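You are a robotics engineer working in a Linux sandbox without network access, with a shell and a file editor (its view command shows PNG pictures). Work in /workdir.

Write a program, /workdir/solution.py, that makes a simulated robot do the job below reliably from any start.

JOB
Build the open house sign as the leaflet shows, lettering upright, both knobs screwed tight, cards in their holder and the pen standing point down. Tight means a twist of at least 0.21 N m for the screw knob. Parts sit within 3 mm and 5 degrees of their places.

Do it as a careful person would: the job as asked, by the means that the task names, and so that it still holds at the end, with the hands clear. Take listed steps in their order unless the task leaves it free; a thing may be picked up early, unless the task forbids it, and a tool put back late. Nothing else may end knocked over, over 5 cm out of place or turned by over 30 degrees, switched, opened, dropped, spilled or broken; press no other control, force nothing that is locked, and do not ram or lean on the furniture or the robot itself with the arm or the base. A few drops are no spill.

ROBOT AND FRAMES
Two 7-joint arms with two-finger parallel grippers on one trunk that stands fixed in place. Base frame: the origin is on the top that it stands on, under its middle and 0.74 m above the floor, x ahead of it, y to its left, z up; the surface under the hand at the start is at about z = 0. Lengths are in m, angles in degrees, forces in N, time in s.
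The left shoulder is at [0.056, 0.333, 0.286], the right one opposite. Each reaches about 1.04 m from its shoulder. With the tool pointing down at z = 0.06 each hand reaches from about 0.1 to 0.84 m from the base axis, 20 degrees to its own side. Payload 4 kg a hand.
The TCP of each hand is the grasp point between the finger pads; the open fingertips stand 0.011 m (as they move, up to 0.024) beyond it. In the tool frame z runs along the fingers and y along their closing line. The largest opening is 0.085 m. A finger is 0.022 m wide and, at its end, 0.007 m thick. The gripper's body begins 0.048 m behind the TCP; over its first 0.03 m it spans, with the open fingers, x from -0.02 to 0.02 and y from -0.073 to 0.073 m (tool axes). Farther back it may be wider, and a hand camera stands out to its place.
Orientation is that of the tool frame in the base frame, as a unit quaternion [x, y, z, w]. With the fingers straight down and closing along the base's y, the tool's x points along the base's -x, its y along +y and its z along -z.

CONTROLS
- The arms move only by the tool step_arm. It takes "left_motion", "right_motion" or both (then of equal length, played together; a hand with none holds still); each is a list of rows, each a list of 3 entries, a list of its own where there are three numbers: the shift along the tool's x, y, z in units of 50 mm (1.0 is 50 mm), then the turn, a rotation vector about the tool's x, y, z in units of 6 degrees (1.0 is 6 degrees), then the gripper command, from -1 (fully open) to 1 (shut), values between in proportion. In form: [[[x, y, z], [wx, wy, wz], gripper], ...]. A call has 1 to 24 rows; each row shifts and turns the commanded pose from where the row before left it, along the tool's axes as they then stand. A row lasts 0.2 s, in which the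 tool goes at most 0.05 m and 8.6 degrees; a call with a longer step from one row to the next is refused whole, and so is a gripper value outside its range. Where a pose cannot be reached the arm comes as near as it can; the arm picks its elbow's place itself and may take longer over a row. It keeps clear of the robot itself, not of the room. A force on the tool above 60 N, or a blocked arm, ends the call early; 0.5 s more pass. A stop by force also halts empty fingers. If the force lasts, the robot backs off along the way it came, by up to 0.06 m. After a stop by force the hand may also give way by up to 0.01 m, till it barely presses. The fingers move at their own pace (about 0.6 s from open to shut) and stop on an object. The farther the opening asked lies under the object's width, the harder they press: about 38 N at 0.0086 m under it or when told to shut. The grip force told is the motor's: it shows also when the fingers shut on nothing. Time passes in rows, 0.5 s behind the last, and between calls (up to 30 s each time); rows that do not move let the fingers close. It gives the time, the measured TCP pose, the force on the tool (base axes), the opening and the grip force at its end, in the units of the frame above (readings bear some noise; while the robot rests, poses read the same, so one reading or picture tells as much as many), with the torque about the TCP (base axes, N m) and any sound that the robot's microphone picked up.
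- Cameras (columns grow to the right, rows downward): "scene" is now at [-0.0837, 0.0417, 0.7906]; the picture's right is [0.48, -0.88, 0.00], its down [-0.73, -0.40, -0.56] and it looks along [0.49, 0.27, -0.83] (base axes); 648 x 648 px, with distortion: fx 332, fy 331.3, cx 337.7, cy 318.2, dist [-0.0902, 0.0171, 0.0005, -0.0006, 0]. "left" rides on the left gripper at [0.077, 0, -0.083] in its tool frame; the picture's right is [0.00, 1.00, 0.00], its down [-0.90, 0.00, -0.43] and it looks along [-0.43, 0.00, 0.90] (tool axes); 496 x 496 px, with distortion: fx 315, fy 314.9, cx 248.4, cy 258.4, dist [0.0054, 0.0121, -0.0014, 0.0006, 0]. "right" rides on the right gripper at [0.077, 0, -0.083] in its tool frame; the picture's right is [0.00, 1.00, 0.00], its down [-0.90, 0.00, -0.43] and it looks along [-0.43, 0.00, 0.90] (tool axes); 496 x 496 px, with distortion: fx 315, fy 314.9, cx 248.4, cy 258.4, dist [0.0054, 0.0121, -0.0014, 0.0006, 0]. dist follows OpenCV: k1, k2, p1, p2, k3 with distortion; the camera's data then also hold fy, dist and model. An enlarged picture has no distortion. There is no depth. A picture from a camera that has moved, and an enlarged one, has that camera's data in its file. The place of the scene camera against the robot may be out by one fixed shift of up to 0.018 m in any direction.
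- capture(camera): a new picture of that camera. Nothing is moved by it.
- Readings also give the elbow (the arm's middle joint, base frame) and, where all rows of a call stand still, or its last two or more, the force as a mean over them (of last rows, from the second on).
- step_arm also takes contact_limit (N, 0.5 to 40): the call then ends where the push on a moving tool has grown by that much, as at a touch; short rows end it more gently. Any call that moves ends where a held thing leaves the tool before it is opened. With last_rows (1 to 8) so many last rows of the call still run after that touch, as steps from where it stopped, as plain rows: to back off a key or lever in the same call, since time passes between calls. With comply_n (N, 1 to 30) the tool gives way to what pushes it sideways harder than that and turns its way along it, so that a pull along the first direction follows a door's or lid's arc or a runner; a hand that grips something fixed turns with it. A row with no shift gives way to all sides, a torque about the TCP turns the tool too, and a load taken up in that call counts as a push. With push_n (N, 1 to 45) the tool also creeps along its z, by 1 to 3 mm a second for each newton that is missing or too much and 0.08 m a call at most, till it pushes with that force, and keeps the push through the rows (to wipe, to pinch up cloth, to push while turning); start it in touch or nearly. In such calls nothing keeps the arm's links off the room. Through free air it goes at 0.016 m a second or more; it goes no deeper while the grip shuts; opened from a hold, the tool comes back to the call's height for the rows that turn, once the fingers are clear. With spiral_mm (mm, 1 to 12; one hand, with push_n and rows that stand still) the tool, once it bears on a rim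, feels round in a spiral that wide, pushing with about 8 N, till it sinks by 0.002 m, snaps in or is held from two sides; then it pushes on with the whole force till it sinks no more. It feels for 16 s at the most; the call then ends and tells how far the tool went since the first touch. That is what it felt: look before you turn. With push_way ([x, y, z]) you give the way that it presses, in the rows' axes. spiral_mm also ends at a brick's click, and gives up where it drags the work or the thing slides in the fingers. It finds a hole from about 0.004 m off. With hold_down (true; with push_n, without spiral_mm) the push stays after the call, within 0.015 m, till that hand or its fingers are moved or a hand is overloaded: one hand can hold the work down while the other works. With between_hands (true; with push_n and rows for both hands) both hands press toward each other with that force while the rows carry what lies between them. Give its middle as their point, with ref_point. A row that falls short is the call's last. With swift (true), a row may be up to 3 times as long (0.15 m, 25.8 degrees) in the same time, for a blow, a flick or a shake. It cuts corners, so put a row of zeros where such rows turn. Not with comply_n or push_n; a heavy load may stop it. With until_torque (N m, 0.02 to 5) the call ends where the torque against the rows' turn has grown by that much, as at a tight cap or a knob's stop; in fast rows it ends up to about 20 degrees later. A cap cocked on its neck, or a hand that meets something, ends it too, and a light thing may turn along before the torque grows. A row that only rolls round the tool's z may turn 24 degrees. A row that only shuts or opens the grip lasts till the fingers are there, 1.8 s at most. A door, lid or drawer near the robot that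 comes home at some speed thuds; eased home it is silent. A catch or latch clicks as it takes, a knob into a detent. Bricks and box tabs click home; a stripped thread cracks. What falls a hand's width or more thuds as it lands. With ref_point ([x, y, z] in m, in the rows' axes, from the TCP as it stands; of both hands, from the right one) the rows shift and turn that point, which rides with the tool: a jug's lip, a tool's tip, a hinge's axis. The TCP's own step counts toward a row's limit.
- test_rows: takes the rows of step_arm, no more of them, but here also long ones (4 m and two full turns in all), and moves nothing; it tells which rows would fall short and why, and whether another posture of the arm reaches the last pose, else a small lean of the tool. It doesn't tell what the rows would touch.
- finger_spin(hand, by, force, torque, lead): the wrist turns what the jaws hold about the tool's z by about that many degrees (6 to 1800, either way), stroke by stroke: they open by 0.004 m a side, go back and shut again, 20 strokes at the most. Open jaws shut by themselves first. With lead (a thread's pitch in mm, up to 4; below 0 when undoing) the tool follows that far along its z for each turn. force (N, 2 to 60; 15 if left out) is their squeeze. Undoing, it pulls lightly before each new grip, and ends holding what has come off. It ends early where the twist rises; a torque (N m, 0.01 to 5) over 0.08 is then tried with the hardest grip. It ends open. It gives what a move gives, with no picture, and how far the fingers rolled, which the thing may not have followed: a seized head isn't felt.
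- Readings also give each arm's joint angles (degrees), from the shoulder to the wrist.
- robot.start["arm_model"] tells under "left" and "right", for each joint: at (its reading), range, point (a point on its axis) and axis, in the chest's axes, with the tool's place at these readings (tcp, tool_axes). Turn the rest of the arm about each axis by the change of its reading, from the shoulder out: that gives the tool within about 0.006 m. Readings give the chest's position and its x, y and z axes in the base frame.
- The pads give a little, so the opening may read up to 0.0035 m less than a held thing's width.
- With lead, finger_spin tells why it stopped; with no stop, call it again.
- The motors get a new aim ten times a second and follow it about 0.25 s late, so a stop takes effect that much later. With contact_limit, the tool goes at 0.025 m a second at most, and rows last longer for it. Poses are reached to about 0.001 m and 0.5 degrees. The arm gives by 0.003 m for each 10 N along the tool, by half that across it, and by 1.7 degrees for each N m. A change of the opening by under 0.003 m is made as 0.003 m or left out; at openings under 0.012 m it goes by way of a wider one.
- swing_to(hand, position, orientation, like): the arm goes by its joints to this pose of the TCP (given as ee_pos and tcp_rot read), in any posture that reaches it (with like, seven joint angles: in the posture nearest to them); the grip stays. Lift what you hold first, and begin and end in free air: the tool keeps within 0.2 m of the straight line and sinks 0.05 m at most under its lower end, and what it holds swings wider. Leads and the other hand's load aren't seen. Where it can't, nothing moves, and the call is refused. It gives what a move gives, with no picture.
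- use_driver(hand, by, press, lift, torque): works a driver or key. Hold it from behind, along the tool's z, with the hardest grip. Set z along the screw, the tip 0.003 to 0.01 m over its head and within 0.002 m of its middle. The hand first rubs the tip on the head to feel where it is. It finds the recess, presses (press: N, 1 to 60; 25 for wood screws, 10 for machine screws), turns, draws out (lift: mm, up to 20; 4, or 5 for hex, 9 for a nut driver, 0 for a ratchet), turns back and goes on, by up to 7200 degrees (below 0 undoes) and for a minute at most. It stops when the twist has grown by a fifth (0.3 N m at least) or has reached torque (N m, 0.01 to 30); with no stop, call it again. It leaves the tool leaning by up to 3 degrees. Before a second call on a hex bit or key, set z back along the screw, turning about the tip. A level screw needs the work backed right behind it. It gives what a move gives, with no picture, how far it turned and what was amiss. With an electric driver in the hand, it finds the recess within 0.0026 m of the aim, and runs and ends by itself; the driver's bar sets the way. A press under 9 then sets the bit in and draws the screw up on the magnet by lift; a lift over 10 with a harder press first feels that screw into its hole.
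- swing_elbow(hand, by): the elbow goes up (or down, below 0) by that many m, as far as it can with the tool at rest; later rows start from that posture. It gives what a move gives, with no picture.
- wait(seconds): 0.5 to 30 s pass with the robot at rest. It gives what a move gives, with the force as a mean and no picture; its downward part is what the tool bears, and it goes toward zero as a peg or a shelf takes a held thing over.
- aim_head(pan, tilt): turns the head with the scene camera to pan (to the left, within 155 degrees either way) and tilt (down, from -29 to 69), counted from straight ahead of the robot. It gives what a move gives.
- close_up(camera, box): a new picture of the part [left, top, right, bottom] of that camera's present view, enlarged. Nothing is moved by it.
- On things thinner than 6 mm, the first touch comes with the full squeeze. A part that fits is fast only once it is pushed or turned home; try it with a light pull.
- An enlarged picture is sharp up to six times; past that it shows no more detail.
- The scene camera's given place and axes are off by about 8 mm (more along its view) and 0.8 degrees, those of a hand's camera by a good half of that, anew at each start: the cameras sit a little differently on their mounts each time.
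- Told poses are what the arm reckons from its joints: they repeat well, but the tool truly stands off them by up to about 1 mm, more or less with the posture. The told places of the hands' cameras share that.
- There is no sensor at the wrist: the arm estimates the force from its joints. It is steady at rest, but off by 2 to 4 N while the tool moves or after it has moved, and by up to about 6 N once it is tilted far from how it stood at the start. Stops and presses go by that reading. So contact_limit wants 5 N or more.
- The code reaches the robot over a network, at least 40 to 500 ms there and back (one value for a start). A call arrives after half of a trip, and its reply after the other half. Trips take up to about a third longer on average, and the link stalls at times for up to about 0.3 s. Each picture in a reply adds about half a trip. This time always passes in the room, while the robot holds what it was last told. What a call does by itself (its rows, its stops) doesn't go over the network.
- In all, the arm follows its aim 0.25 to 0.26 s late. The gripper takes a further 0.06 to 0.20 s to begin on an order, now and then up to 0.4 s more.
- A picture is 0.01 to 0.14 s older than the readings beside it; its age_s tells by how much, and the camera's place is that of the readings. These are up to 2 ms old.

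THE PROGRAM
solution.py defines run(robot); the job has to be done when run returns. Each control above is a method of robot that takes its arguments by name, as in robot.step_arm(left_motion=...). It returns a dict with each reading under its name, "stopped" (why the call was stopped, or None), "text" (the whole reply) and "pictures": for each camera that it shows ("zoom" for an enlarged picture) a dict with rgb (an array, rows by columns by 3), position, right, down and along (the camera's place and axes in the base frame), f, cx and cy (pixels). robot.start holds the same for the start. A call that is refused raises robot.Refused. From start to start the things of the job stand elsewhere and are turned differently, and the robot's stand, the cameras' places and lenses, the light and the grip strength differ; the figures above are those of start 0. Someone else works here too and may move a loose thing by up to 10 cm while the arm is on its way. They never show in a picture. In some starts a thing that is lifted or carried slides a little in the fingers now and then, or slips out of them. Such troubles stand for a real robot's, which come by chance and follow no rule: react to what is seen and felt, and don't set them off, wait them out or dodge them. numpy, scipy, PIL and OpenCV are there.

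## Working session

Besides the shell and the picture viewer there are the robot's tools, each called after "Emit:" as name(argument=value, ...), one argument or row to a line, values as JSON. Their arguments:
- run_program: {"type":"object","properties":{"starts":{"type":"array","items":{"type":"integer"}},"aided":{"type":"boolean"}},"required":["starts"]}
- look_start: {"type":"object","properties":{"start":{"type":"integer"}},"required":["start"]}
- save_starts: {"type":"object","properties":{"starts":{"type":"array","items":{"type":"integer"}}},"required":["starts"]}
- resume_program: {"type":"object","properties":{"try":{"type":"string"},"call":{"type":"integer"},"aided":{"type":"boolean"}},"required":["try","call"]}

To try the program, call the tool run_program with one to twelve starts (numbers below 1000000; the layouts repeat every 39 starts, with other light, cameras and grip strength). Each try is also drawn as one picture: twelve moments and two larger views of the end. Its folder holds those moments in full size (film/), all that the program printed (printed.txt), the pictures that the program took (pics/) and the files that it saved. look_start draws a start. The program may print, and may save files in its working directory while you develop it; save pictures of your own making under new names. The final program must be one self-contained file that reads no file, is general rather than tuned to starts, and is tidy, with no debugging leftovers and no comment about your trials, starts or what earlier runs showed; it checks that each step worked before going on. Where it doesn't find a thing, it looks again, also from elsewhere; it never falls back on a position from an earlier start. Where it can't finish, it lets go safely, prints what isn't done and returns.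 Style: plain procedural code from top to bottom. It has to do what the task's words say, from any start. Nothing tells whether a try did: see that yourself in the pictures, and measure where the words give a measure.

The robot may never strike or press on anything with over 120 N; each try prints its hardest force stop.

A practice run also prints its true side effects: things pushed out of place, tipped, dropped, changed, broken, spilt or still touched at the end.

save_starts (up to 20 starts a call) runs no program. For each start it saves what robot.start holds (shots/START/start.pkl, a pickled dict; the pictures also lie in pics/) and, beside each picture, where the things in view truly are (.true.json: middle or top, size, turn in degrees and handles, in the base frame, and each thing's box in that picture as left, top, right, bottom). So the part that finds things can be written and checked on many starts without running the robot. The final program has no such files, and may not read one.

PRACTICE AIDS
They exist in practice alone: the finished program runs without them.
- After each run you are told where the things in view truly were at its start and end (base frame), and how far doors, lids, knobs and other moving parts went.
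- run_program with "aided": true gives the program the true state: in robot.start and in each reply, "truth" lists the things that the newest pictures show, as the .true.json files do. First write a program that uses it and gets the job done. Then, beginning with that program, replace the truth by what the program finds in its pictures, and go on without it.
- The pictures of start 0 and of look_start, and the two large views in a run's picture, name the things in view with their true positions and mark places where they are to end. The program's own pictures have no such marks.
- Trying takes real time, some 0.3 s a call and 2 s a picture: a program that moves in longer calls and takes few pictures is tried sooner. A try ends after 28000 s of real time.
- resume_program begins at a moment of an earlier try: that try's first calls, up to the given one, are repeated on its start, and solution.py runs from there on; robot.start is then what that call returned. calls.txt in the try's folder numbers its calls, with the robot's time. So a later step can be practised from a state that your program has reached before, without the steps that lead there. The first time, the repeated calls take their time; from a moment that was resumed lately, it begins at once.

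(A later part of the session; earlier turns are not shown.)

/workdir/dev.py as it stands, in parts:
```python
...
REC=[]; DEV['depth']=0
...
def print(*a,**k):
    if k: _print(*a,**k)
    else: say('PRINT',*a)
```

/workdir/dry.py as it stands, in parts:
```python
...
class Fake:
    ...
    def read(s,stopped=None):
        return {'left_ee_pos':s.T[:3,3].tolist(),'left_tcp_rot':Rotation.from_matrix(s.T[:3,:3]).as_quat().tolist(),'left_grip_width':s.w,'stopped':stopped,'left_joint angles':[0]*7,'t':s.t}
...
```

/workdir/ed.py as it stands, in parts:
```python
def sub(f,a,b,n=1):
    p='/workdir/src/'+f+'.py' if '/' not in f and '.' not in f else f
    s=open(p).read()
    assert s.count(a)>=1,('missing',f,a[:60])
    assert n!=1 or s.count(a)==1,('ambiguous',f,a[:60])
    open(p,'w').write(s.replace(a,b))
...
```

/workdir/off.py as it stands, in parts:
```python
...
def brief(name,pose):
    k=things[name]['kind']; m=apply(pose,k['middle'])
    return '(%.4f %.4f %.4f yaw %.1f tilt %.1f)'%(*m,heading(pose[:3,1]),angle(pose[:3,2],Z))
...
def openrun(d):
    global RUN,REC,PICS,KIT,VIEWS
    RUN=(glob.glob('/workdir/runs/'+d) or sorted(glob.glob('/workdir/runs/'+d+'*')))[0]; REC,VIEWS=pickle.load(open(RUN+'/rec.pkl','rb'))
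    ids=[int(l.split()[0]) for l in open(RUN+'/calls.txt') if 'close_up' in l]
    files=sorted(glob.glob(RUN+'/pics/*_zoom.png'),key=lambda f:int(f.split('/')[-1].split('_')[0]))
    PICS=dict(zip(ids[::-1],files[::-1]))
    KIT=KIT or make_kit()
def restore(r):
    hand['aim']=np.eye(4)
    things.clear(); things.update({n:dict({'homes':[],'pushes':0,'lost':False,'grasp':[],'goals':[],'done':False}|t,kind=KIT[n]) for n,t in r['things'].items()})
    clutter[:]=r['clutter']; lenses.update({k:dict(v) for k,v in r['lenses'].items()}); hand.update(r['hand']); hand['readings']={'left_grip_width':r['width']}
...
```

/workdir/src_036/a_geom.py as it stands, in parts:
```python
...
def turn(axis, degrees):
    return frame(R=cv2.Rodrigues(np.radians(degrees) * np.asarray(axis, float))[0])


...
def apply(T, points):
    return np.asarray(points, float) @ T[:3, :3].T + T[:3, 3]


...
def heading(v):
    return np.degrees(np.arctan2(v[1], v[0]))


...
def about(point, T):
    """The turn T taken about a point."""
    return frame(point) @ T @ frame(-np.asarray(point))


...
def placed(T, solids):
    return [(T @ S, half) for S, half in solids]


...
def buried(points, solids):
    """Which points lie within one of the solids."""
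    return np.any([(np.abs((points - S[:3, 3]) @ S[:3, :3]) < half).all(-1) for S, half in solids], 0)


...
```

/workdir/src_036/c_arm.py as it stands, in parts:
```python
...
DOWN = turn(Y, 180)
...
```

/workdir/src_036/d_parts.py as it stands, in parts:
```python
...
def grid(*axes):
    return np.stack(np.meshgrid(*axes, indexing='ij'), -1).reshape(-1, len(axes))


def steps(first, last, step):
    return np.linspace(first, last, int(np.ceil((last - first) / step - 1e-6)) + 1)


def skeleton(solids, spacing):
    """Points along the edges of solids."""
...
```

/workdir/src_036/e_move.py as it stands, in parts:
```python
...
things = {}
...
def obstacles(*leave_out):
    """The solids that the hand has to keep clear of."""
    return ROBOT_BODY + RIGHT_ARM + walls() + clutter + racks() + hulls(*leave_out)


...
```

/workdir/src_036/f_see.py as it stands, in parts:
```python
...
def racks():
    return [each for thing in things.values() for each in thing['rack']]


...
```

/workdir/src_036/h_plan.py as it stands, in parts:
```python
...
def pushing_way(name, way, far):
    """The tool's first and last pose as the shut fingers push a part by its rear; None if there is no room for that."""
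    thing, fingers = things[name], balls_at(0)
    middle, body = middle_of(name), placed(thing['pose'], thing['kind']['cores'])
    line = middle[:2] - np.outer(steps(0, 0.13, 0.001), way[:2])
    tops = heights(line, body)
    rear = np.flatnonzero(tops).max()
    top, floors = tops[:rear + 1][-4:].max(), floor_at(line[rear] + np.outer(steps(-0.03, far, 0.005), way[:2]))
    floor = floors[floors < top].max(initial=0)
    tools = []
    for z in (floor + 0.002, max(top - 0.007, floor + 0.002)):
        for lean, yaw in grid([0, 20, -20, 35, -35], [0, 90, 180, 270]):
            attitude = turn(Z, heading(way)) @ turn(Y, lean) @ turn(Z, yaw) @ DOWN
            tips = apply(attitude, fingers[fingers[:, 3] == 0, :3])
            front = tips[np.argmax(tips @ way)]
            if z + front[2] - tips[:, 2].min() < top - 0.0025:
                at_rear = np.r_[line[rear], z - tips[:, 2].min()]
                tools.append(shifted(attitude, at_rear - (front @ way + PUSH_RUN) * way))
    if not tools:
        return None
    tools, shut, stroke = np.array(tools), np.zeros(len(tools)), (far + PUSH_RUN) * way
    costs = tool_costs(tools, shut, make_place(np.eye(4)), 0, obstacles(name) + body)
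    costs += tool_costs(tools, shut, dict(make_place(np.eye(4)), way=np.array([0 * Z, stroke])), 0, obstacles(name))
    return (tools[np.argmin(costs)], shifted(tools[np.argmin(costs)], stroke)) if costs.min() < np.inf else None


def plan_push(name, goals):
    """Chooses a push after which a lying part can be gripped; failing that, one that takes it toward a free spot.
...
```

```bash
cd /workdir; cat why2.py; cat off.py; ./lq 036_start313 200 260 | head -60; grep -n "^def lifted" -A8 src/*.py; grep -n "^def raised" -A8 src/*.py;  grep -n "^def carry" -A40 src/*.py; grep -n "^def bring" -A60 src/i_job.py
```

```text
# why2.py RUN call : why no grip in a recorded plan
exec(open('/workdir/off.py').read())
openrun(sys.argv[1]); r=[r for r in REC if r['what']=='plan' and r['call']==int(sys.argv[2])][0]; restore(r); name=r['name']
for n in things: things[n]['homes']=[dict(h,go=shifted) for h in things[n]['homes']]
goals=[dict(g,go=shifted) for g in r['goals']]
k=things[name]['kind']; place=whence(name,goals); play=PICK_PLAY
tools=(place['pose']@np.array(k['twins'])[:,None]@k['grasps']); wd=np.broadcast_to(k['widths'],tools.shape[:2])
fair=(tools[...,2,2]<-.45)&(abs(tools[...,2,1])<.8); t=tools[fair]; wd=wd[fair]; ok=strain(t)<np.inf
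print(brief(name,things[name]['pose']),'fair',len(t),'reach',ok.sum()); t=t[ok]; wd=wd[ok]
print(' floor',(clearance(t,balls_at(wd+play),[])>.001).sum())
for lab,sol in [('robot',ROBOT_BODY),('walls',walls()),('clutter',clutter),('racks',racks())]+[(n,placed(things[n]['pose'],things[n]['kind']['hull'])) for n in things if n!=name]:
    c=(clearance(t,balls_at(wd+play),sol)>.001).sum()
    if c<(clearance(t,balls_at(wd+play),[])>.001).sum(): print('  ',lab,c)
print(' all',(clearance(t,balls_at(wd+play),obstacles(name))>.001).sum(),'with way',(tool_costs(t,wd,place,play,obstacles(name))<np.inf).sum())
for S,h in clutter: print('clutter',S[:3,3],h)
if len(sys.argv)>3:
    tools=(place['pose']@k['grasps']); 
    for T,w,g in zip(tools,k['widths'],k['grasps']):
        if T[2,2]<-.9 and abs(T[2,1])<.5: print(g[:3,3],T[:3,3],'lean %.0f cam %.0f'%(angle(T[:3,2],-Z),heading(T[:3,0])),joints_for(T[None])[0].round(),strain(T[None]),clearance(T[None],balls_at(w+play),[]),clearance(T[None],balls_at(w+play),obstacles(name)))
# offline helpers: exec(open('off.py').read())
import glob
for f in sorted(glob.glob('/workdir/src/[a-z]_*.py')): exec(compile(open(f).read(),f,'exec'))
import pickle,json,sys,time
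from PIL import Image
np.set_printoptions(precision=3,suppress=True,linewidth=200)
hand.update(load=None)
def loadpic(path):
    p=json.load(open(path[:-4]+'.json')); p['rgb']=np.array(Image.open(path).convert('RGB')); return p
def rgb_of(view): return (view['image']*5)**2-10
def overlay(view,items,scale=1,step=4):
    rgb=rgb_of(view)
    im=np.clip(rgb*(220/np.percentile(rgb,99))*(0.6+0.4*view['open'][...,None]),0,255).astype(np.uint8)
    im=cv2.resize(im,None,fx=scale,fy=scale,interpolation=cv2.INTER_CUBIC)
    for model,M,screens in items:
        pts,_=edge_points(view,model,M,screens,step)
        for u,v in (project(view,apply(M,pts))+0.5)*scale-0.5: cv2.circle(im,(int(u*16),int(v*16)),10,(0,255,255),-1,cv2.LINE_AA,4)
    return im
def show_all(view,scale=1,step=4):
    return overlay(view,[(t['kind'],into_camera(view)@t['pose'],screens(view,n)) for n,t in things.items() if t['pose'] is not None],scale,step)
def tile(ims,cols,out,size=None):
    if size: ims=[cv2.resize(m,(size,size),interpolation=cv2.INTER_AREA) for m in ims]
    h,w=ims[0].shape[:2]; W=np.zeros((h*((len(ims)+cols-1)//cols),w*cols,3),np.uint8)
    for i,m in enumerate(ims): W[h*(i//cols):h*(i//cols+1),w*(i%cols):w*(i%cols+1)]=m
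    Image.fromarray(W).save(out)
def brief(name,pose):
    k=things[name]['kind']; m=apply(pose,k['middle'])
    return '(%.4f %.4f %.4f yaw %.1f tilt %.1f)'%(*m,heading(pose[:3,1]),angle(pose[:3,2],Z))
KIT=None
def openrun(d):
    global RUN,REC,PICS,KIT,VIEWS
    RUN=(glob.glob('/workdir/runs/'+d) or sorted(glob.glob('/workdir/runs/'+d+'*')))[0]; REC,VIEWS=pickle.load(open(RUN+'/rec.pkl','rb'))
    ids=[int(l.split()[0]) for l in open(RUN+'/calls.txt') if 'close_up' in l]
    files=sorted(glob.glob(RUN+'/pics/*_zoom.png'),key=lambda f:int(f.split('/')[-1].split('_')[0]))
    PICS=dict(zip(ids[::-1],files[::-1]))
    KIT=KIT or make_kit()
def restore(r):
    hand['aim']=np.eye(4)
    things.clear(); things.update({n:dict({'homes':[],'pushes':0,'lost':False,'grasp':[],'goals':[],'done':False}|t,kind=KIT[n]) for n,t in r['things'].items()})
    clutter[:]=r['clutter']; lenses.update({k:dict(v) for k,v in r['lenses'].items()}); hand.update(r['hand']); hand['readings']={'left_grip_width':r['width']}
def view_at(i):
    cam,blind,lens=VIEWS[i]; keep=lenses.get(cam); lenses[cam]=lens
    v=make_view(loadpic(PICS[i]),cam,blind); v['id']=i; lenses[cam]=keep or lens; return v
def fits(i): return [r for r in REC if r['what']=='fit' and i in r['views']]
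def shot(i,k=-1,others=False):
    r=fits(i)[k]; restore(r); v=view_at(i); things[r['name']]['pose']=r['result']['pose']
    names=[n for n in things if things[n]['pose'] is not None] if others else [r['name'],*r['hosts']]
    im=overlay(v,[(things[n]['kind'],into_camera(v)@things[n]['pose'],screens(v,n)) for n in names],1,6)
    cv2.putText(im,'%d %.2f'%(i,r['result']['share']),(5,30),0,1,(255,255,0),2); return im
209 459.6    fit green strip pic 205 n 19 sh 0.36 p 0.69 (0.3554 0.6899 0.0171 y-175.7 t65.2) err[-2.6 25.9  6.1] T[y-86 t90] 
216 477.2    fit green strip pic 212 n 18 sh 0.34 p 0.71 (0.3586 0.6575 0.0238 y5.1 t89.8) err[ 0.6 -6.5 12.8] T[y-86 t90] 
216 477.2 NOT IN PLACE green strip [ 12.3 222.9 -23.   -3.4  90.    3.4]
216 477.2 TROUBLE in plan_move : there is no way to grip the green strip
216 477.2 TROUBLE in plan_push : there is no way to grip the green strip
217 498.1 PRINT there is no way to grip the green strip; trying again
225 506.8    fit green strip pic 221 n 18 sh 0.34 p 0.65 (0.3559 0.6851 0.0170 y4.2 t114.8) err[-2.1 21.1  6. ] T[y-86 t90] 
225 506.8 NOT IN PLACE green strip [ 12.5 222.5 -23.   -3.5  90.    3.5]
225 506.8 TROUBLE in plan_move : there is no way to grip the green strip
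225 506.8 TROUBLE in plan_push : there is no way to grip the green strip
226 527.1 STOPPED green strip there is no way to grip the green strip
227 533.9 END cpu 149 pics 61
src/e_move.py:111:def lifted(T, z):
src/e_move.py-112-    """The pose raised toward a height, as far as the wrist can keep the tool's attitude."""
src/e_move.py-113-    poses = np.array([raised(T, height) for height in steps(T[2, 3], max(z, T[2, 3]), 0.01)])
src/e_move.py-114-    joints = joints_for(poses)
src/e_move.py-115-    easy = (joints[:, 4] < 114) & (joints[:, 2] > 8) & (joints[:, 2] < 145) & (np.abs(joints[:, 3]) < 120)
src/e_move.py-116-    return poses[max(np.argmin(np.r_[easy, False]) - 1, 0)]
src/e_move.py-117-
src/e_move.py-118-
src/e_move.py-119-def route(goal):
src/e_move.py:107:def raised(T, z):
src/e_move.py-108-    return shifted(T, Z * max(z - T[2, 3], 0))
src/e_move.py-109-
src/e_move.py-110-
src/e_move.py-111-def lifted(T, z):
src/e_move.py-112-    """The pose raised toward a height, as far as the wrist can keep the tool's attitude."""
src/e_move.py-113-    poses = np.array([raised(T, height) for height in steps(T[2, 3], max(z, T[2, 3]), 0.01)])
src/e_move.py-114-    joints = joints_for(poses)
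src/e_move.py-115-    easy = (joints[:, 4] < 114) & (joints[:, 2] > 8) & (joints[:, 2] < 145) & (np.abs(joints[:, 3]) < 120)
529:def bring(name, goals_of, done):
530-    """Brings a part to one of its goals, by way of rests if need be, until it is seen to be done."""
531-    last_trouble = None
532-    for _ in range(18):
533-        try:
534-            if hand['load']:
535-                set_down(name)
536-                find_sign_again()
537-            if not things[name]['sure']:
538-                locate(name)
539-            goals = things[name]['goals'] = goals_of(name)
540-            if done(name, goals):
541-                return
542-            advance(name, goals)
543-        except Trouble as trouble:
544-            recover(name)
545-            if type(trouble) is type(last_trouble) is not Trouble:
546-                raise
547-            print('%s; trying again' % trouble)
548-            last_trouble = trouble
549-    raise Trouble('the %s is not in its place' % name)
550-
551-
552-def give_up():
553-    """Puts down whatever the hand still holds: properly if it can, else straight down until it touches."""
554-    name = hand['load'][0]
555-    try:
556-        set_down(name)
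557-    except Trouble:
558-        recover(name)
559-    if hand['load']:
560-        lower_by_touch()
561-        release()
562-
563-
564-# ---------------------------------------------------------------- the job
565-
566-ORDER = ['first post', 'second post', 'green strip', 'red panel', 'blue strip', 'rail',
567-         'first knob', 'second knob', 'holder', 'cards', 'pen']
568-
569-
570-def goals_for(name):
571-    """Where a part belongs, going by the parts that are already in the sign."""
572-    base = things['base']['pose']
573-    posts = ('first post', 'second post')
574-    if name in posts:
575-        seats = [base @ frame([POST_X, -POST_Y, 0]), base @ frame([POST_X, POST_Y, 0]) @ turn(Z, 180)]
576-        other = things[posts[name == posts[0]]]['pose']
577-        return [make_place(seat, 0.018, ['base'], give=2) for seat in seats if norm(seat[:3, 3] - other[:3, 3]) > 0.02]
578-    tops = [apply(things[post]['pose'], POST_HEIGHT * Z) for post in posts]
579-    if name.endswith('knob'):
580-        other = things['second knob' if name == 'first knob' else 'first knob']['pose']
581-        return [make_place(frame([*top[:2], base[2, 3] + POST_HEIGHT + 0.01]), 0.009, [post], give=2, axial=True)
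582-                for post, top in zip(posts, tops) if norm(top - other[:3, 3]) > 0.03]
583-    if name == 'pen':
584-        return [make_place(base @ frame(PEN_HOLE), 0.018, ['base'], give=2)]
585-    if name in ('holder', 'cards'):
586-        seat, aside = base @ frame(RECESS), -0.02 * base[:3, 0]
587-        if name == 'holder':
588-            leaning = seat @ frame([-0.0003, 0, 0.0018]) @ turn(Y, -8)
589-            return [make_place(pose, 0.007, ['base'], aside, cost, 3) for pose, cost in ((seat, 0), (leaning, 0.5))]
```

```bash
cd /workdir; cat > pw.py <<'E'
exec(open('/workdir/off.py').read())
openrun('036_start313')
rs=[r for r in REC if r['call']>=214 and 'things' in r]
print([(r['what'],r['call'],r.get('name')) for r in rs])
r=[r for r in REC if r['what']=='plan'][-1]
goals=[dict(g,go=shifted) for g in r['goals']]
r2=[r for r in rs if r['call']==216][-1]; restore(r2); name='green strip'
if r2['what']=='fit': things[name]['pose']=r2['result']['pose']
for n in things: things[n]['homes']=[dict(h,go=shifted) for h in things[n]['homes']]
print(brief(name,things[name]['pose']))
t=time.time()
try:
    a,b,c=plan_push(name,goals); print(a,b[:3,3],brief(name,c))
except NoGrip as e: print(e)
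print(time.time()-t)
E
python pw.py; grep -n "^def advance" -A45 src/i_job.py; grep -n "^def route" -A45 src/e_move.py
```

```text
[('fit', 216, 'green strip'), ('fit', 216, 'green strip'), ('fit', 216, 'green strip'), ('fit', 216, 'green strip'), ('fit', 216, 'green strip'), ('fit', 216, 'green strip'), ('fit', 216, 'green strip'), ('fit', 216, 'green strip'), ('fit', 216, 'green strip'), ('fit', 216, 'green strip'), ('fit', 216, 'green strip'), ('fit', 216, 'green strip'), ('plan', 216, 'green strip'), ('fit', 225, 'green strip'), ('fit', 225, 'green strip'), ('fit', 225, 'green strip'), ('fit', 225, 'green strip'), ('fit', 225, 'green strip'), ('fit', 225, 'green strip'), ('fit', 225, 'green strip'), ('fit', 225, 'green strip'), ('fit', 225, 'green strip'), ('fit', 225, 'green strip'), ('fit', 225, 'green strip'), ('fit', 225, 'green strip'), ('plan', 225, 'green strip')]
(0.3569 0.6642 0.0110 yaw 94.3 tilt 90.0)
there is no way to grip the green strip
2.9753239154815674
510:def advance(name, goals):
511-    """Takes a part one step toward its goals: out of a corner, to a rest, to a goal, or down its stud."""
512-    if not on_stud(name, goals):
513-        try:
514-            place = take(name, goals)
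515-        except NoGrip:
516-            if things[name]['pushes'] == 4:
517-                raise
518-            return push_clear(name, goals)
519-        put(name, place_for_load([place]) or place)
520-        release()
521-        if not place['axial']:
522-            withdraw(name, place['way'])
523-            return check_placed(name)
524-    screw_tight(name)
525-    withdraw(name)
526-    check_placed(name)
527-
528-
529-def bring(name, goals_of, done):
530-    """Brings a part to one of its goals, by way of rests if need be, until it is seen to be done."""
531-    last_trouble = None
532-    for _ in range(18):
533-        try:
534-            if hand['load']:
535-                set_down(name)
536-                find_sign_again()
537-            if not things[name]['sure']:
538-                locate(name)
539-            goals = things[name]['goals'] = goals_of(name)
540-            if done(name, goals):
541-                return
542-            advance(name, goals)
543-        except Trouble as trouble:
544-            recover(name)
545-            if type(trouble) is type(last_trouble) is not Trouble:
546-                raise
547-            print('%s; trying again' % trouble)
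548-            last_trouble = trouble
549-    raise Trouble('the %s is not in its place' % name)
550-
551-
552-def give_up():
553-    """Puts down whatever the hand still holds: properly if it can, else straight down until it touches."""
554-    name = hand['load'][0]
555-    try:
119:def route(goal):
120-    """The lowest clear way to a pose: straight up, across by the joints, in an arch if need be, straight down.
121-
122-    Near its ends it may have less room than in between."""
123-    start, balls = hand['aim'], carried_balls()
124-    solids = obstacles(hand['load'] and hand['load'][0])
125-    best, best_gap = None, 0.003
126-    for arch, crest in [(0, 0.5), *grid([12, 24, 36], [0.5, 0.15, 0.85])]:
127-        for z in steps(min(start[2, 3], goal[2, 3], 0.55), 0.56, 0.015):
128-            ends = np.array([lifted(start, z), lifted(goal, z)])
129-            joints = joints_for(ends)
130-            length = max(np.abs(joints[1] - joints[0]).max() / 2, 100 * norm(ends[1, :3, 3] - ends[0, :3, 3]))
131-            joints = np.linspace(*joints, 2 + int(length + 2 * arch))
132-            joints[:, 1] -= np.interp(np.linspace(0, 1, len(joints)), [0, crest, 1], [0, arch, 0])
133-            across = tools_for(joints)
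134-            from_ends = np.minimum(*[np.arange(len(across))[::way] for way in (1, -1)])
135-            gap = np.min(clearance(across, balls, solids) / np.clip(0.3 + 0.1 * from_ends, 0, 1))
136-            if gap > best_gap + 0.0002 * arch and np.allclose(across[[0, -1]], ends, atol=1e-4):
137-                best, best_gap = [ends[0], *across[3:-2:3], ends[1]], gap
138-            if best_gap > 0.02:
139-                return best
140-        if best is not None and best_gap > 0.02 - 0.0006 * arch:
141-            break
142-    if best is None:
143-        raise Trouble('there is no clear way for the arm')
144-    return best
145-
146-
147-def square_elbow():
148-    """Brings the elbow back over the arm's line, which keeps the wrist's joints where they were planned."""
149-    j1, j2, j4, j5, j6, j7 = joints_for(hand['aim'][None])[0].tolist()
150-    room = clearance(hand['aim'][None], carried_balls(), obstacles(hand['load'] and hand['load'][0]))[0]
151-    if abs(hand['readings']['left_joint angles'][2]) > 20 and room > 0.02:
152-        try:
153-            hand['readings'] = hand['robot'].swing_to(
154-                hand='left', position=hand['aim'][:3, 3].tolist(), like=[j1, j2, 0, j4, j5, j6, j7],
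155-                orientation=Rotation.from_matrix(hand['aim'][:3, :3]).as_quat().tolist())
156-        except hand['robot'].Refused:
157-            pass
158-
159-
160-def travel(goal):
161-    path = route(goal)
162-    if path[0][2, 3] > hand['aim'][2, 3] + 0.002:
163-        move(path[:1])
164-    move(path[1:])
```

```bash
cd /workdir; cat > e9.py <<'E'
exec(open('/workdir/ed.py').read())
sub('h_plan',"""        for lean, yaw in grid([0, 20, -20, 35, -35], [0, 90, 180, 270]):
            attitude = turn(Z, heading(way)) @ turn(Y, lean) @ turn(Z, yaw) @ DOWN
            tips = apply(attitude, fingers[fingers[:, 3] == 0, :3])
            front = tips[np.argmax(tips @ way)]
            if z + front[2] - tips[:, 2].min() < top - 0.0025:
                at_rear = np.r_[line[rear], z - tips[:, 2].min()]
""","""        for (lean, heel), yaw in grid(PUSH_LEANS, [0, 90, 180, 270]):
            attitude = turn(Z, heading(way)) @ turn(X, heel) @ turn(Y, lean) @ turn(Z, yaw) @ DOWN
            tips = apply(attitude, fingers[fingers[:, 3] == 0, :3])
            front = tips[np.argmax(tips @ way)]
            if z + front[2] - tips[:, 2].min() < top - 0.0025:
                at_rear = np.r_[line[rear], z - tips[:, 2].min()] - (tips.mean(0) @ across) * across
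""")
sub('h_plan',"""    floor = floors[floors < top].max(initial=0)
    tools = []
""","""    floor = floors[floors < top].max(initial=0)
    tools, across = [], np.cross(Z, way)
""")
E
python e9.py; grep -n "PUSH_RUN\b.*=\|^PUSHES" src/*.py; grep -n "^def tool_costs" -A25 src/h_plan.py
```

```text
src/h_plan.py:5:PUSHES, PUSH_RUN = (0.025, 0.05, 0.08, 0.12, 0.16), 0.004
27:def tool_costs(tools, widths, place, play, solids):
28-    """What it costs to have the hand at these poses, and to come and go there; infinite where it cannot be."""
29-    costs = 0.7 * (1 - tools[:, 2, 2] ** 2) / tools[:, 2, 2] ** 2 + 6 * tools[:, 2, 1] ** 2
30-    way = np.vstack([place['way'], place['way'][-1] + 0.1 * Z])
31-    for shift in way:
32-        costs += strain(place['go'](tools, shift)) * (1 if shift[2] == 0 else 0.3)
33-    gaps = np.where(costs < np.inf, 0.04, 0)
34-    stops = [(way[0], 0)] + [(shift, play) for a, b in zip(way, way[1:])
35-                             for shift in np.linspace(a, b, 1 + int(np.ceil(norm(b - a) / 0.02)), endpoint=False)]
36-    for shift, wider in stops:
37-        live = gaps > 0.001
38-        if live.any():
39-            there = place['go'](tools[live], shift)
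40-            gaps[live] = np.minimum(gaps[live], clearance(there, balls_at(widths[live] + wider), solids))
41-    return np.where(gaps > 0.001, costs + (np.maximum(0.008 - gaps, 0) / 0.0025) ** 2, np.inf)
42-
43-
44-def place_costs(name, place, play, grasps, widths):
45-    """The cost of each grasp with the part at the place, and the tool's pose for it."""
46-    twins = np.array(things[name]['kind']['twins'])
47-    tools = place['pose'] @ twins[:, None] @ grasps
48-    costs = np.full(tools.shape[:2], np.inf)
49-    fair = tools[..., 2, 2] < (-0.96 if place['axial'] else -0.45)
50-    fair &= np.abs(tools[..., 2, 1]) < (0.5 if len(twins) > 2 else 0.8)
51-    if fair.any():
52-        widths = np.broadcast_to(widths, fair.shape)[fair]
```

```bash
cd /workdir; sed -i '5a PUSH_LEANS = [(0, 0), (20, 0), (-20, 0), (35, 0), (-35, 0), (0, 12), (0, -12), (0, 24), (0, -24)]' src/h_plan.py; sed -n 1,10p src/h_plan.py; python pw.py | tail -7; cat >> pw.py <<'E'
for n in things: print(n,brief(n,things[n]['pose']))
E
python pw.py | tail -16; ls runs/036_start313*/ runs/036_start313*/film
```

```text
# ---------------------------------------------------------------- choosing grasps and places

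PICK_PLAY, RELEASE_PLAY, REGRASP_COST = 0.013, 0.009, 8.0
PUSHES, PUSH_RUN = (0.025, 0.05, 0.08, 0.12, 0.16), 0.004
PUSH_LEANS = [(0, 0), (20, 0), (-20, 0), (35, 0), (-35, 0), (0, 12), (0, -12), (0, 24), (0, -24)]


def make_place(pose, entry=0.0, hosts=(), aside=(0, 0, 0), cost=0.0, give=6.0, axial=False):
    """A pose for a part.
[('fit', 216, 'green strip'), ('fit', 216, 'green strip'), ('fit', 216, 'green strip'), ('fit', 216, 'green strip'), ('fit', 216, 'green strip'), ('fit', 216, 'green strip'), ('fit', 216, 'green strip'), ('fit', 216, 'green strip'), ('fit', 216, 'green strip'), ('fit', 216, 'green strip'), ('fit', 216, 'green strip'), ('fit', 216, 'green strip'), ('plan', 216, 'green strip'), ('fit', 225, 'green strip'), ('fit', 225, 'green strip'), ('fit', 225, 'green strip'), ('fit', 225, 'green strip'), ('fit', 225, 'green strip'), ('fit', 225, 'green strip'), ('fit', 225, 'green strip'), ('fit', 225, 'green strip'), ('fit', 225, 'green strip'), ('fit', 225, 'green strip'), ('fit', 225, 'green strip'), ('fit', 225, 'green strip'), ('plan', 225, 'green strip')]
(0.3569 0.6642 0.0110 yaw 94.3 tilt 90.0)
[('fit', 216, 'green strip'), ('fit', 216, 'green strip'), ('fit', 216, 'green strip'), ('fit', 216, 'green strip'), ('fit', 216, 'green strip'), ('fit', 216, 'green strip'), ('fit', 216, 'green strip'), ('fit', 216, 'green strip'), ('fit', 216, 'green strip'), ('fit', 216, 'green strip'), ('fit', 216, 'green strip'), ('fit', 216, 'green strip'), ('plan', 216, 'green strip'), ('fit', 225, 'green strip'), ('fit', 225, 'green strip'), ('fit', 225, 'green strip'), ('fit', 225, 'green strip'), ('fit', 225, 'green strip'), ('fit', 225, 'green strip'), ('fit', 225, 'green strip'), ('fit', 225, 'green strip'), ('fit', 225, 'green strip'), ('fit', 225, 'green strip'),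 ('fit', 225, 'green strip'), ('fit', 225, 'green strip'), ('plan', 225, 'green strip')]
(0.3569 0.6642 0.0110 yaw 94.3 tilt 90.0)
runs/036_start313/:
calls.txt
end.pkl
film
film.png
first.pkl
log.txt
pics
printed.txt
rec.pkl
solution.py

runs/036_start313/film:
00_0s.png
01_28s.png
02_47s.png
03_95s.png
04_134s.png
05_177s.png
06_213s.png
07_264s.png
08_328s.png
09_409s.png
10_478s.png
11_535s.pngTraceback (most recent call last):
  File "/workdir/pw.py", line 13, in <module>
    a,b,c=plan_push(name,goals); print(a,b[:3,3],brief(name,c))
          ~~~~~~~~~^^^^^^^^^^^^
  File "/workdir/src/h_plan.py", line 226, in plan_push
    ends = not caught and pushing_way(name, way, far)
                          ~~~~~~~~~~~^^^^^^^^^^^^^^^^
  File "/workdir/src/h_plan.py", line 195, in pushing_way
    for (lean, heel), yaw in grid(PUSH_LEANS, [0, 90, 180, 270]):
        ^^^^^^^^^^^^
TypeError: cannot unpack non-iterable numpy.int64 object
Traceback (most recent call last):
  File "/workdir/pw.py", line 13, in <module>
    a,b,c=plan_push(name,goals); print(a,b[:3,3],brief(name,c))
          ~~~~~~~~~^^^^^^^^^^^^
  File "/workdir/src/h_plan.py", line 226, in plan_push
    ends = not caught and pushing_way(name, way, far)
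                          ~~~~~~~~~~~^^^^^^^^^^^^^^^^
  File "/workdir/src/h_plan.py", line 195, in pushing_way
    for (lean, heel), yaw in grid(PUSH_LEANS, [0, 90, 180, 270]):
        ^^^^^^^^^^^^
TypeError: cannot unpack non-iterable numpy.int64 object
```

```bash
cd /workdir; grep -n "^def grid" -A6 src/a_geom.py; sed -i 's/        for (lean, heel), yaw in grid(PUSH_LEANS, \[0, 90, 180, 270\]):/        for lean, heel, yaw in [(*leans, yaw) for leans in PUSH_LEANS for yaw in (0, 90, 180, 270)]:/' src/h_plan.py; python pw.py | tail -n +2
```

```text
(0.3569 0.6642 0.0110 yaw 94.3 tilt 90.0)
there is no way to grip the green strip
3.0166656970977783
mat (0.3550 0.4402 0.0040 yaw 90.0 tilt 0.0)
base (0.2944 0.4400 0.0210 yaw 90.0 tilt 0.0)
leaflet (0.6373 0.4285 0.1334 yaw 90.1 tilt 31.0)
red panel (0.3891 0.6947 0.0510 yaw 89.8 tilt 0.0)
green strip (0.3569 0.6642 0.0110 yaw 94.3 tilt 90.0)
blue strip (0.2597 0.6946 0.0230 yaw 89.9 tilt 0.0)
pen (0.4241 0.2048 0.0720 yaw 95.3 tilt 0.0)
rail (0.4296 0.4400 0.0250 yaw 90.0 tilt 0.0)
first post (0.3291 0.3423 0.1080 yaw 89.8 tilt 0.1)
second post (0.3293 0.5380 0.1080 yaw -89.8 tilt 0.1)
first knob (0.5318 0.2539 0.0184 yaw 107.0 tilt 157.3)
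second knob (0.1514 0.3348 0.0147 yaw -56.7 tilt 90.0)
holder (0.2062 0.1752 0.0197 yaw 161.0 tilt 7.9)
cards (0.3839 0.0808 0.0335 yaw -96.7 tilt 0.0)
```

View /workdir/runs/036_start313/film/11_535s.png

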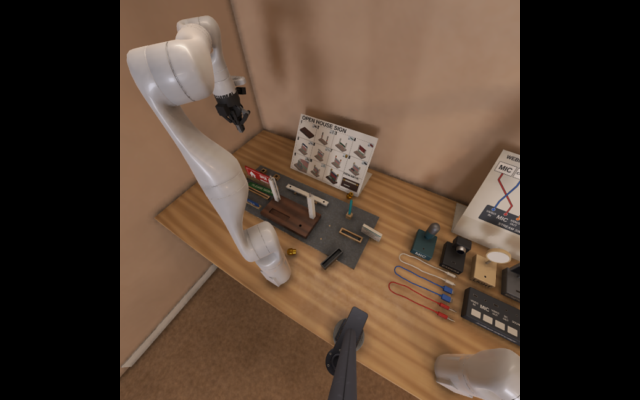

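```bash
cd /workdir; cat > pw2.py <<'E'
exec(open('/workdir/pw.py').read().split("t=time.time()")[0])
thing,kind,solids=things[name],things[name]['kind'],obstacles(name)
box, half = placed(thing['pose'], [kind['outline']])[0]
print(half, things['base']['kind']['outline'][1])
skin = apply(box, skeleton([(np.eye(4), half)], 0.006)) + 0.003 * Z
for side in range(0,360,90):
  for far in (0.025,0.08,0.16):
    out=[]
    for veer in (0,4,-4,8,-8):
        turned = about(box[:3, 3], turn(Z, veer))
        way = apply(turn(Z, heading(box[:3, np.argmax(half)]) + side + veer), X)
        swept = apply(turned, skin) + np.outer(steps(0, far, 0.005), way)[:, None]
        caught = any(buried(swept, [each]).mean(1).max() > buried(skin, [each]).mean() + 0.01 for each in solids)
        out.append('C' if caught else ('ok' if pushing_way(name,way,far) else 'n'))
    print(side,way.round(2),far,out)
for S,h in racks(): print(S[:3,3],h)
E
python pw2.py | tail -n +2
```

```text
(0.3569 0.6642 0.0110 yaw 94.3 tilt 90.0)
[0.003 0.093 0.015] [0.065 0.125 0.013]
0 [0.07 1.   0.  ] 0.025 ['C', 'C', 'n', 'C', 'C']
0 [0.07 1.   0.  ] 0.08 ['C', 'C', 'n', 'C', 'C']
0 [0.07 1.   0.  ] 0.16 ['C', 'C', 'n', 'C', 'C']
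90 [-1.    0.07  0.  ] 0.025 ['C', 'C', 'C', 'C', 'C']
90 [-1.    0.07  0.  ] 0.08 ['C', 'C', 'C', 'C', 'C']
90 [-1.    0.07  0.  ] 0.16 ['C', 'C', 'C', 'C', 'C']
180 [-0.07 -1.    0.  ] 0.025 ['C', 'C', 'C', 'C', 'C']
180 [-0.07 -1.    0.  ] 0.08 ['C', 'C', 'C', 'C', 'C']
180 [-0.07 -1.    0.  ] 0.16 ['C', 'C', 'C', 'C', 'C']
270 [ 1.   -0.07  0.  ] 0.025 ['C', 'C', 'C', 'C', 'C']
270 [ 1.   -0.07  0.  ] 0.08 ['C', 'C', 'C', 'C', 'C']
270 [ 1.   -0.07  0.  ] 0.16 ['C', 'C', 'C', 'C', 'C']
[0.389 0.694 0.023] [0.011 0.1   0.015]
[0.324 0.695 0.014] [0.011 0.1   0.006]
[0.26  0.696 0.014] [0.011 0.1   0.006]
[0.424 0.205 0.019] [0.012 0.012 0.011]
[0.43  0.381 0.014] [0.021 0.006 0.006]
[0.43  0.499 0.014] [0.021 0.006 0.006]
[0.454 0.65  0.017] [0.014 0.014 0.009]
[0.454 0.74  0.017] [0.014 0.014 0.009]
```

```bash
cd /workdir; cp src_036/h_plan.py src/h_plan.py; diff -r src src_036 && echo same; grep -n -i "short\|force" runs/036_start320/log.txt runs/036_start320/printed.txt | head; grep -n -i "short" -B6 -A6 runs/036_start320/calls.txt | cut -c1-220 | head -40; grep -n "^def put" -A45 src/i_job.py; grep -n "^def backed_off" -A6 src/*.py; grep -n "^def move" -A28 src/e_move.py
```

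```text
same
runs/036_start320/log.txt:95: 92 203.3 lowered short 0.5 feel [0. 0. 0.] off [-0.02  0.07] (0.330 0.437 0.180 lean 1 cam 90) F [-0.6, 1.3, 1.3]
runs/036_start320/log.txt:112:119 243.3 TROUBLE in move : the arm fell short of its aim
runs/036_start320/log.txt:113:120 244.4 PRINT the arm fell short of its aim; trying again
runs/036_start320/log.txt:114:121 247.4 TROUBLE in move : the arm fell short of its aim
runs/036_start320/log.txt:115:122 248.4 PRINT the arm fell short of its aim; trying again
runs/036_start320/log.txt:122:130 260.1 lowered short 11.5 feel [0. 0. 0.] off [-0.58  0.4 ] (0.455 0.551 0.183 lean 16 cam 90) F [-0.1, -1.2, 1.2]
runs/036_start320/log.txt:128:135 268.1 TROUBLE in move : the arm fell short of its aim
runs/036_start320/log.txt:129:137 269.9 PRINT the arm fell short of its aim; trying again
runs/036_start320/log.txt:136:145 279.9 lowered short 16.2 feel [0. 0. 0.] off [0.97 1.26] (0.456 0.551 0.175 lean 25 cam 90) F [-0.6, -0.4, -0.2]
runs/036_start320/log.txt:143:153 289.8 lowered short 14.9 feel [0. 0. 0.] off [ 0.2  -0.57] (0.455 0.549 0.173 lean 26 cam 90) F [-0.1, -0.5, 1.8]
361:def put(name, place):
362-    """Carries the part to a place, lines it up and lowers it until it is seated, or has started on its thread."""
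363-    way, entry = place['way'], place['entry']
364-    travel(holding_at(shifted(place['pose'], way[-1] + 0.015 * Z * (not entry))))
365-    hand['way out'] = [holding_at(shifted(place['pose'], shift)) for shift in way[1:]]
366-    if len(way) > 2:
367-        move(hand['way out'][:1], pace=0.015)
368-    for feel, share in zip(FEELS_ACROSS_SLOT if by_edges(name) else FEELS, steps(0.3, 0.45, 0.03)):
369-        correction, seat = measure_load(place['hosts']), leaning_place(place)
370-        if seat is None:
371-            if entry:
372-                raise Trouble('the %s has slid too far in the fingers' % name)
373-            return lower_by_touch()
374-        if place['axial']:
375-            return start_on_thread(name, place, correction @ seat)
376-        if lower_into(place, correction @ seat, feel) < np.clip(share * entry, 0.0022, 0.006) or not entry:
377-            return
378-        move([raised(hand['aim'], holding_at(shifted(seat, way[1]))[2, 3])], pace=0.015)
379-    raise Trouble('the %s does not go in' % name)
380-
381-
382-def release():
383-    name, within = hand['load']
384-    things[name].update(pose=tool_pose() @ within, sure=True)
385-    set_opening(max(things[name]['width'], grip_width()) + RELEASE_PLAY)
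386-    hand['load'] = None
387-
388-
389-def withdraw(name, way=(0 * Z,)):
390-    """Takes the open fingers off a part, along a place's way."""
391-    path = [shifted(hand['aim'], shift) for shift in way]
392-    top = hover_over(name, path[-1], things[name]['width'])[2, 3]
393-    hand['way out'] = path[1:] + [raised(path[-1], top)]
394-    move(hand['way out'], pace=0.02)
395-    hand['way out'] = []
396-
397-
398-def set_down(name):
399-    """Puts the held part back in its rack, or on a free spot."""
400-    thing = things[name]
401-    place = place_for_load(thing['homes']) or place_for_load(resting_places(name, thing['kind']['rests']))
402-    if place is None:
403-        raise Trouble('the %s cannot be put down as it is held' % name)
404-    put(name, place)
405-    release()
406-    withdraw(name, place['way'])
src/h_plan.py:19:def backed_off(tools, shift):
src/h_plan.py-20-    """Poses of the tool moved by a shift whose rise is slanted so that it runs along the pads."""
src/h_plan.py-21-    along = Z - tools[..., 2, 1:2] * tools[..., :3, 1]
src/h_plan.py-22-    tools = tools.copy()
src/h_plan.py-23-    tools[..., :3, 3] += shift + shift[2] * (along / along[..., 2:] - Z)
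src/h_plan.py-24-    return tools
src/h_plan.py-25-
64:def move(path, **options):
65-    """Like follow, where the whole way has to be free."""
66-    stopped = follow(path, **options)
67-    if stopped:
68-        raise Trouble('the arm was stopped: ' + stopped)
69-    miss = offset(inv(path[-1]) @ tool_pose())
70-    if norm(miss[:3]) > 0.006 or norm(miss[3:]) > 2:
71-        raise Trouble('the arm fell short of its aim')
72-
73-
74-def settle():
75-    hand['readings'] = hand['robot'].wait(seconds=0.5)
76-
77-
78-def set_opening(width):
79-    """Opens or shuts the fingers, and gives the opening that they reach."""
80-    hand['opening'] = min(width, WIDEST)
81-    follow([hand['aim']])
82-    return grip_width()
83-
84-
85-def walls():
86-    """The table stands in a corner: solids beyond the mat's far side and beyond its left end."""
87-    if things['mat']['pose'] is None:
88-        return []
89-    x, y = body_points('mat')[:, :2].max(0) + ROOM_ROUND_MAT
90-    return [solid([x + 0.025, -2, 0], [2, 2, 2]), solid([-2, y, 0], [2, 2, 2])]
91-
92-
```

```bash
cd /workdir; sed -n 100,165p runs/036_start320/log.txt | cut -c1-170; sed -n 112,140p runs/036_start320/calls.txt | cut -c1-200
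```

```text
 99 214.0 groove [ 2.84 -1.    0.   -2.75]
 99 214.0 in place first post [ 0.1  0.4  0.1 -0.2  0.1  0.2]
 99 214.0 === bring second post
105 224.1    swing [-16.6, 27.5, 29.7, 73.7, -15.6, 86.0, -29.4] -> [-32.9, 26.3, 2.5, 72.9, -3.9, 84.4, -39.2]
108 227.1    fit second post pic 103 n 1 sh 0.71 p 0.82 (0.4552 0.5499 0.1010 y-179.8 t0.0) err[ 0.2 -0.1 -0. ] T[y90 t0] 
108 227.1    fit second post pic 103 n 1 sh 0.71 p 0.82 (0.4552 0.5499 0.1010 y-179.9 t0.0) err[ 0.2 -0.1 -0. ] T[y90 t0] 
108 227.1    fit second post pic 103 n 24 sh 0.81 p 0.82 (0.4552 0.5499 0.1010 y90.1 t0.0) err[ 0.2 -0.1 -0. ] T[y90 t0] 
108 227.1    fit second post pic 103 n 1 sh 0.81 p 0.82 (0.4552 0.5499 0.1010 y90.0 t0.0) err[ 0.2 -0.1 -0. ] T[y90 t0] 
108 227.1 plan second post cost 0.2 tool (0.455 0.550 0.156 lean 0 cam 90) grasp [  0.   0. 130.] w20  to [0.33, 0.242, 0.034] t0 0.0s
111 232.5    fit second post pic 111 n 1 sh 0.86 p 0.62 (0.4553 0.5501 0.1010 y90.0 t0.0) err[ 0.3  0.1 -0. ] T[y90 t0] 
111 232.5 plan second post cost -3.9 tool (0.455 0.550 0.156 lean 0 cam 90) grasp [  0.   0. 130.] w20  to [0.33, 0.242, 0.034] t0 0.0s
115 237.7 grip 0.000 -> 0.0201 38.4
119 243.3 TROUBLE in move : the arm fell short of its aim
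120 244.4 PRINT the arm fell short of its aim; trying again
121 247.4 TROUBLE in move : the arm fell short of its aim
122 248.4 PRINT the arm fell short of its aim; trying again
126 250.3    fit second post pic 125 n 1 sh 0.20 p 0.33 (0.4542 0.5490 0.1325 y90.1 t0.2) err[-0.8 24.  23.5] T[y90 t16] 
126 250.3    fit second post pic 125 n 60 sh 0.41 p 0.78 (0.4542 0.5287 0.1234 y90.1 t21.0) err[-0.8  3.7 14.4] T[y90 t16] 
126 250.3    fit second post pic 125 n 27 sh 0.50 p 0.79 (0.4544 0.5287 0.1214 y90.0 t16.8) err[-0.6  3.7 12.4] T[y90 t16] 
126 250.3    fit second post pic 125 n 1 sh 0.52 p 0.76 (0.4545 0.5284 0.1209 y90.0 t16.6) err[-0.5  3.4 11.9] T[y90 t16] 
126 250.3 load moved [ -5.3   0.1  14.2  -0.1 -16.1   0.1] host shift [0. 0. 0. 0. 0. 0.] w 0.0201
129 257.5    stop: step_arm contact F [-0.1, -1.3, 1.4] w 0.0201
130 260.1 lowered short 11.5 feel [0. 0. 0.] off [-0.58  0.4 ] (0.455 0.551 0.183 lean 16 cam 90) F [-0.1, -1.2, 1.2]
134 262.2    fit second post pic 133 n 1 sh 0.32 p 0.53 (0.4543 0.5487 0.1323 y90.2 t0.3) err[ 0.3  9.7 10.3] T[y90 t9] 
134 262.2    fit second post pic 133 n 60 sh 0.39 p 0.62 (0.4542 0.5444 0.1472 y90.2 t4.8) err[ 0.2  5.4 25.2] T[y90 t9] 
134 262.2    fit second post pic 133 n 27 sh 0.56 p 0.79 (0.4543 0.5433 0.1449 y90.2 t8.3) err[ 0.3  4.3 22.9] T[y90 t9] 
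134 262.2    fit second post pic 133 n 1 sh 0.57 p 0.79 (0.4543 0.5433 0.1450 y90.2 t8.4) err[ 0.3  4.3 23. ] T[y90 t9] 
134 262.2 load moved [ 7.3  0.1 -9.9  0.1 -8.2 -0. ] host shift [0. 0. 0. 0. 0. 0.] w 0.0201
135 268.1 TROUBLE in move : the arm fell short of its aim
137 269.9 PRINT the arm fell short of its aim; trying again
141 271.9    fit second post pic 140 n 1 sh 0.50 p 0.77 (0.4563 0.5488 0.1345 y90.0 t0.3) err[ 0.3 -0.2 16.5] T[y90 t1] 
141 271.9    fit second post pic 140 n 60 sh 0.46 p 0.39 (0.4560 0.5507 0.1358 y90.1 t5.4) err[ 0.   1.7 17.8] T[y90 t1] 
141 271.9    fit second post pic 140 n 27 sh 0.56 p 0.52 (0.4559 0.5471 0.1387 y90.1 t1.8) err[-0.1 -1.9 20.7] T[y90 t1] 
141 271.9    fit second post pic 140 n 1 sh 0.56 p 0.54 (0.4559 0.5471 0.1388 y90.1 t1.8) err[-0.1 -1.9 20.8] T[y90 t1] 
141 271.9 load moved [-0.5  0.1 -0.7  0.  -0.3  0. ] host shift [0. 0. 0. 0. 0. 0.] w 0.0201
144 277.6    stop: step_arm contact F [-0.6, -0.4, -0.3] w 0.0201
145 279.9 lowered short 16.2 feel [0. 0. 0.] off [0.97 1.26] (0.456 0.551 0.175 lean 25 cam 90) F [-0.6, -0.4, -0.2]
149 282.0    fit second post pic 148 n 1 sh 0.42 p 0.69 (0.4559 0.5491 0.1331 y90.2 t1.1) err[-0.1 -0.9 -1.9] T[y90 t4] 
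149 282.0    fit second post pic 148 n 60 sh 0.52 p 0.54 (0.4554 0.5802 0.1233 y90.3 t24.3) err[ -0.6  30.2 -11.7] T[y90 t4] 
149 282.0    fit second post pic 148 n 27 sh 0.52 p 0.63 (0.4554 0.5787 0.1200 y90.4 t23.9) err[ -0.6  28.7 -15. ] T[y90 t4] 
149 282.0    fit second post pic 148 n 1 sh 0.52 p 0.62 (0.4554 0.5785 0.1205 y90.4 t23.6) err[ -0.6  28.5 -14.5] T[y90 t4] 
149 282.0 load moved [ 0.2  0.2 -0.4  0.  -1.1  0. ] host shift [0. 0. 0. 0. 0. 0.] w 0.0201
152 287.4    stop: step_arm contact F [-0.1, -1.0, 2.0] w 0.0201
153 289.8 lowered short 14.9 feel [0. 0. 0.] off [ 0.2  -0.57] (0.455 0.549 0.173 lean 26 cam 90) F [-0.1, -0.5, 1.8]
157 291.9    fit second post pic 156 n 1 sh 0.48 p 0.66 (0.4545 0.5481 0.1331 y90.2 t1.0) err[ 0.5 -0.9 -1.9] T[y90 t3] 
157 291.9    fit second post pic 156 n 60 sh 0.55 p 0.61 (0.4540 0.5797 0.1239 y90.4 t25.3) err[  0.   30.7 -11.1] T[y90 t3] 
157 291.9    fit second post pic 156 n 27 sh 0.55 p 0.61 (0.4540 0.5797 0.1240 y90.5 t25.3) err[ -0.   30.7 -11. ] T[y90 t3] 
157 291.9    fit second post pic 156 n 1 sh 0.55 p 0.60 (0.4540 0.5799 0.1242 y90.5 t25.5) err[ -0.   30.9 -10.8] T[y90 t3] 
157 291.9 load moved [ 0.9 -0.  -0.2 -0.  -0.9 -0. ] host shift [0. 0. 0. 0. 0. 0.] w 0.0201
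160 298.7 lowered short -0.8 feel [1.2 0.  0. ] off [0.51 1.47] (0.455 0.550 0.157 lean 27 cam 90) F [-0.8, -0.8, 6.0]
161 300.1 grip 0.029 -> 0.0291 0.1
165 302.9    fit second post pic 164 n 1 sh 0.87 p 0.87 (0.4554 0.5499 0.1011 y89.8 t0.3) err[ 0.4 -0.1  0.1] T[y90 t0] 
165 302.9    fit second post pic 164 n 19 sh 0.90 p 0.87 (0.4554 0.5500 0.1005 y89.7 t0.4) err[ 0.4 -0.  -0.5] T[y90 t0] 
165 302.9    fit second post pic 164 n 2 sh 0.91 p 0.82 (0.4555 0.5496 0.1010 y89.8 t0.0) err[ 0.5 -0.4  0. ] T[y90 t0] 
165 302.9    fit second post pic 164 n 1 sh 0.91 p 0.82 (0.4555 0.5496 0.1010 y89.8 t0.0) err[ 0.5 -0.4  0. ] T[y90 t0] 
165 302.9    fit second post pic 164 n 1 sh 0.38 p 0.86 (0.4552 0.5514 0.1170 y89.7 t0.6) err[ 0.2  1.4 16. ] T[y90 t0] 
165 302.9    fit second post pic 164 n 2 sh 0.40 p 0.88 (0.4555 0.5515 0.1169 y89.8 t0.7) err[ 0.5  1.5 15.9] T[y90 t0] 
169 309.8    fit base pic 168 n 1 sh 0.86 p 0.90 (0.2953 0.3399 0.0210 y90.1 t0.0) err[ 0.3 -0.1  0. ] T[y-90 t0] 
169 309.8 NOT IN PLACE second post [126.  307.4  -8.    0.    0.   -0.3]
169 309.8 plan second post cost 0.1 tool (0.456 0.550 0.156 lean 0 cam -0) grasp [  0.   0. 130.] w20  to [0.33, 0.242, 0.034] t0 0.0s
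172 314.1    fit second post pic 172 n 1 sh 0.86 p 0.91 (0.4550 0.5492 0.1010 y90.0 t0.0) err[ 0.  -0.8  0. ] T[y90 t0] 
172 314.1 plan second post cost -4.0 tool (0.455 0.549 0.156 lean 0 cam 0) grasp [  0.   0. 130.] w20  to [0.33, 0.242, 0.034] t0 0.0s
176 320.2 grip 0.000 -> 0.0201 38.9
183 326.8    fit second post pic 182 n 1 sh 0.85 p 0.87 (0.3294 0.2416 0.1417 y90.2 t0.2) err[ 0.4 -0.4 -0.3] T[y90 t0] amiss 0.15
183 326.8    fit second post pic 182 n 6 sh 0.71 p 0.87 (0.3284 0.2414 0.1449 y90.3 t0.1) err[-0.6 -0.6  2.9] T[y90 t0] 
183 326.8    fit second post pic 182 n 1 sh 0.70 p 0.87 (0.3282 0.2413 0.1447 y90.3 t0.1) err[-0.8 -0.7  2.7] T[y90 t0] amiss 0.16
112 233.4 s step_arm
113 234.4 s step_arm
114 236.7 s step_arm
115 237.7 s step_arm
116 238.8 s step_arm
117 239.6 s step_arm
118 242.5 s step_arm
119 243.3 s step_arm
120 244.4 s wait
121 247.4 s step_arm
122 248.4 s wait
123 249.2 s step_arm
124 250.3 s wait
125 250.3 s close_up
126 250.5 s close_up
127 256.5 s step_arm
128 257.5 s wait
129 259.0 s step_arm
130 260.1 s wait
131 261.1 s step_arm
132 262.2 s wait
133 262.3 s close_up
134 262.4 s close_up
135 268.1 s step_arm
136 269.1 s wait
137 269.9 s step_arm
138 270.8 s step_arm
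139 271.9 s wait
140 272.0 s close_up
```

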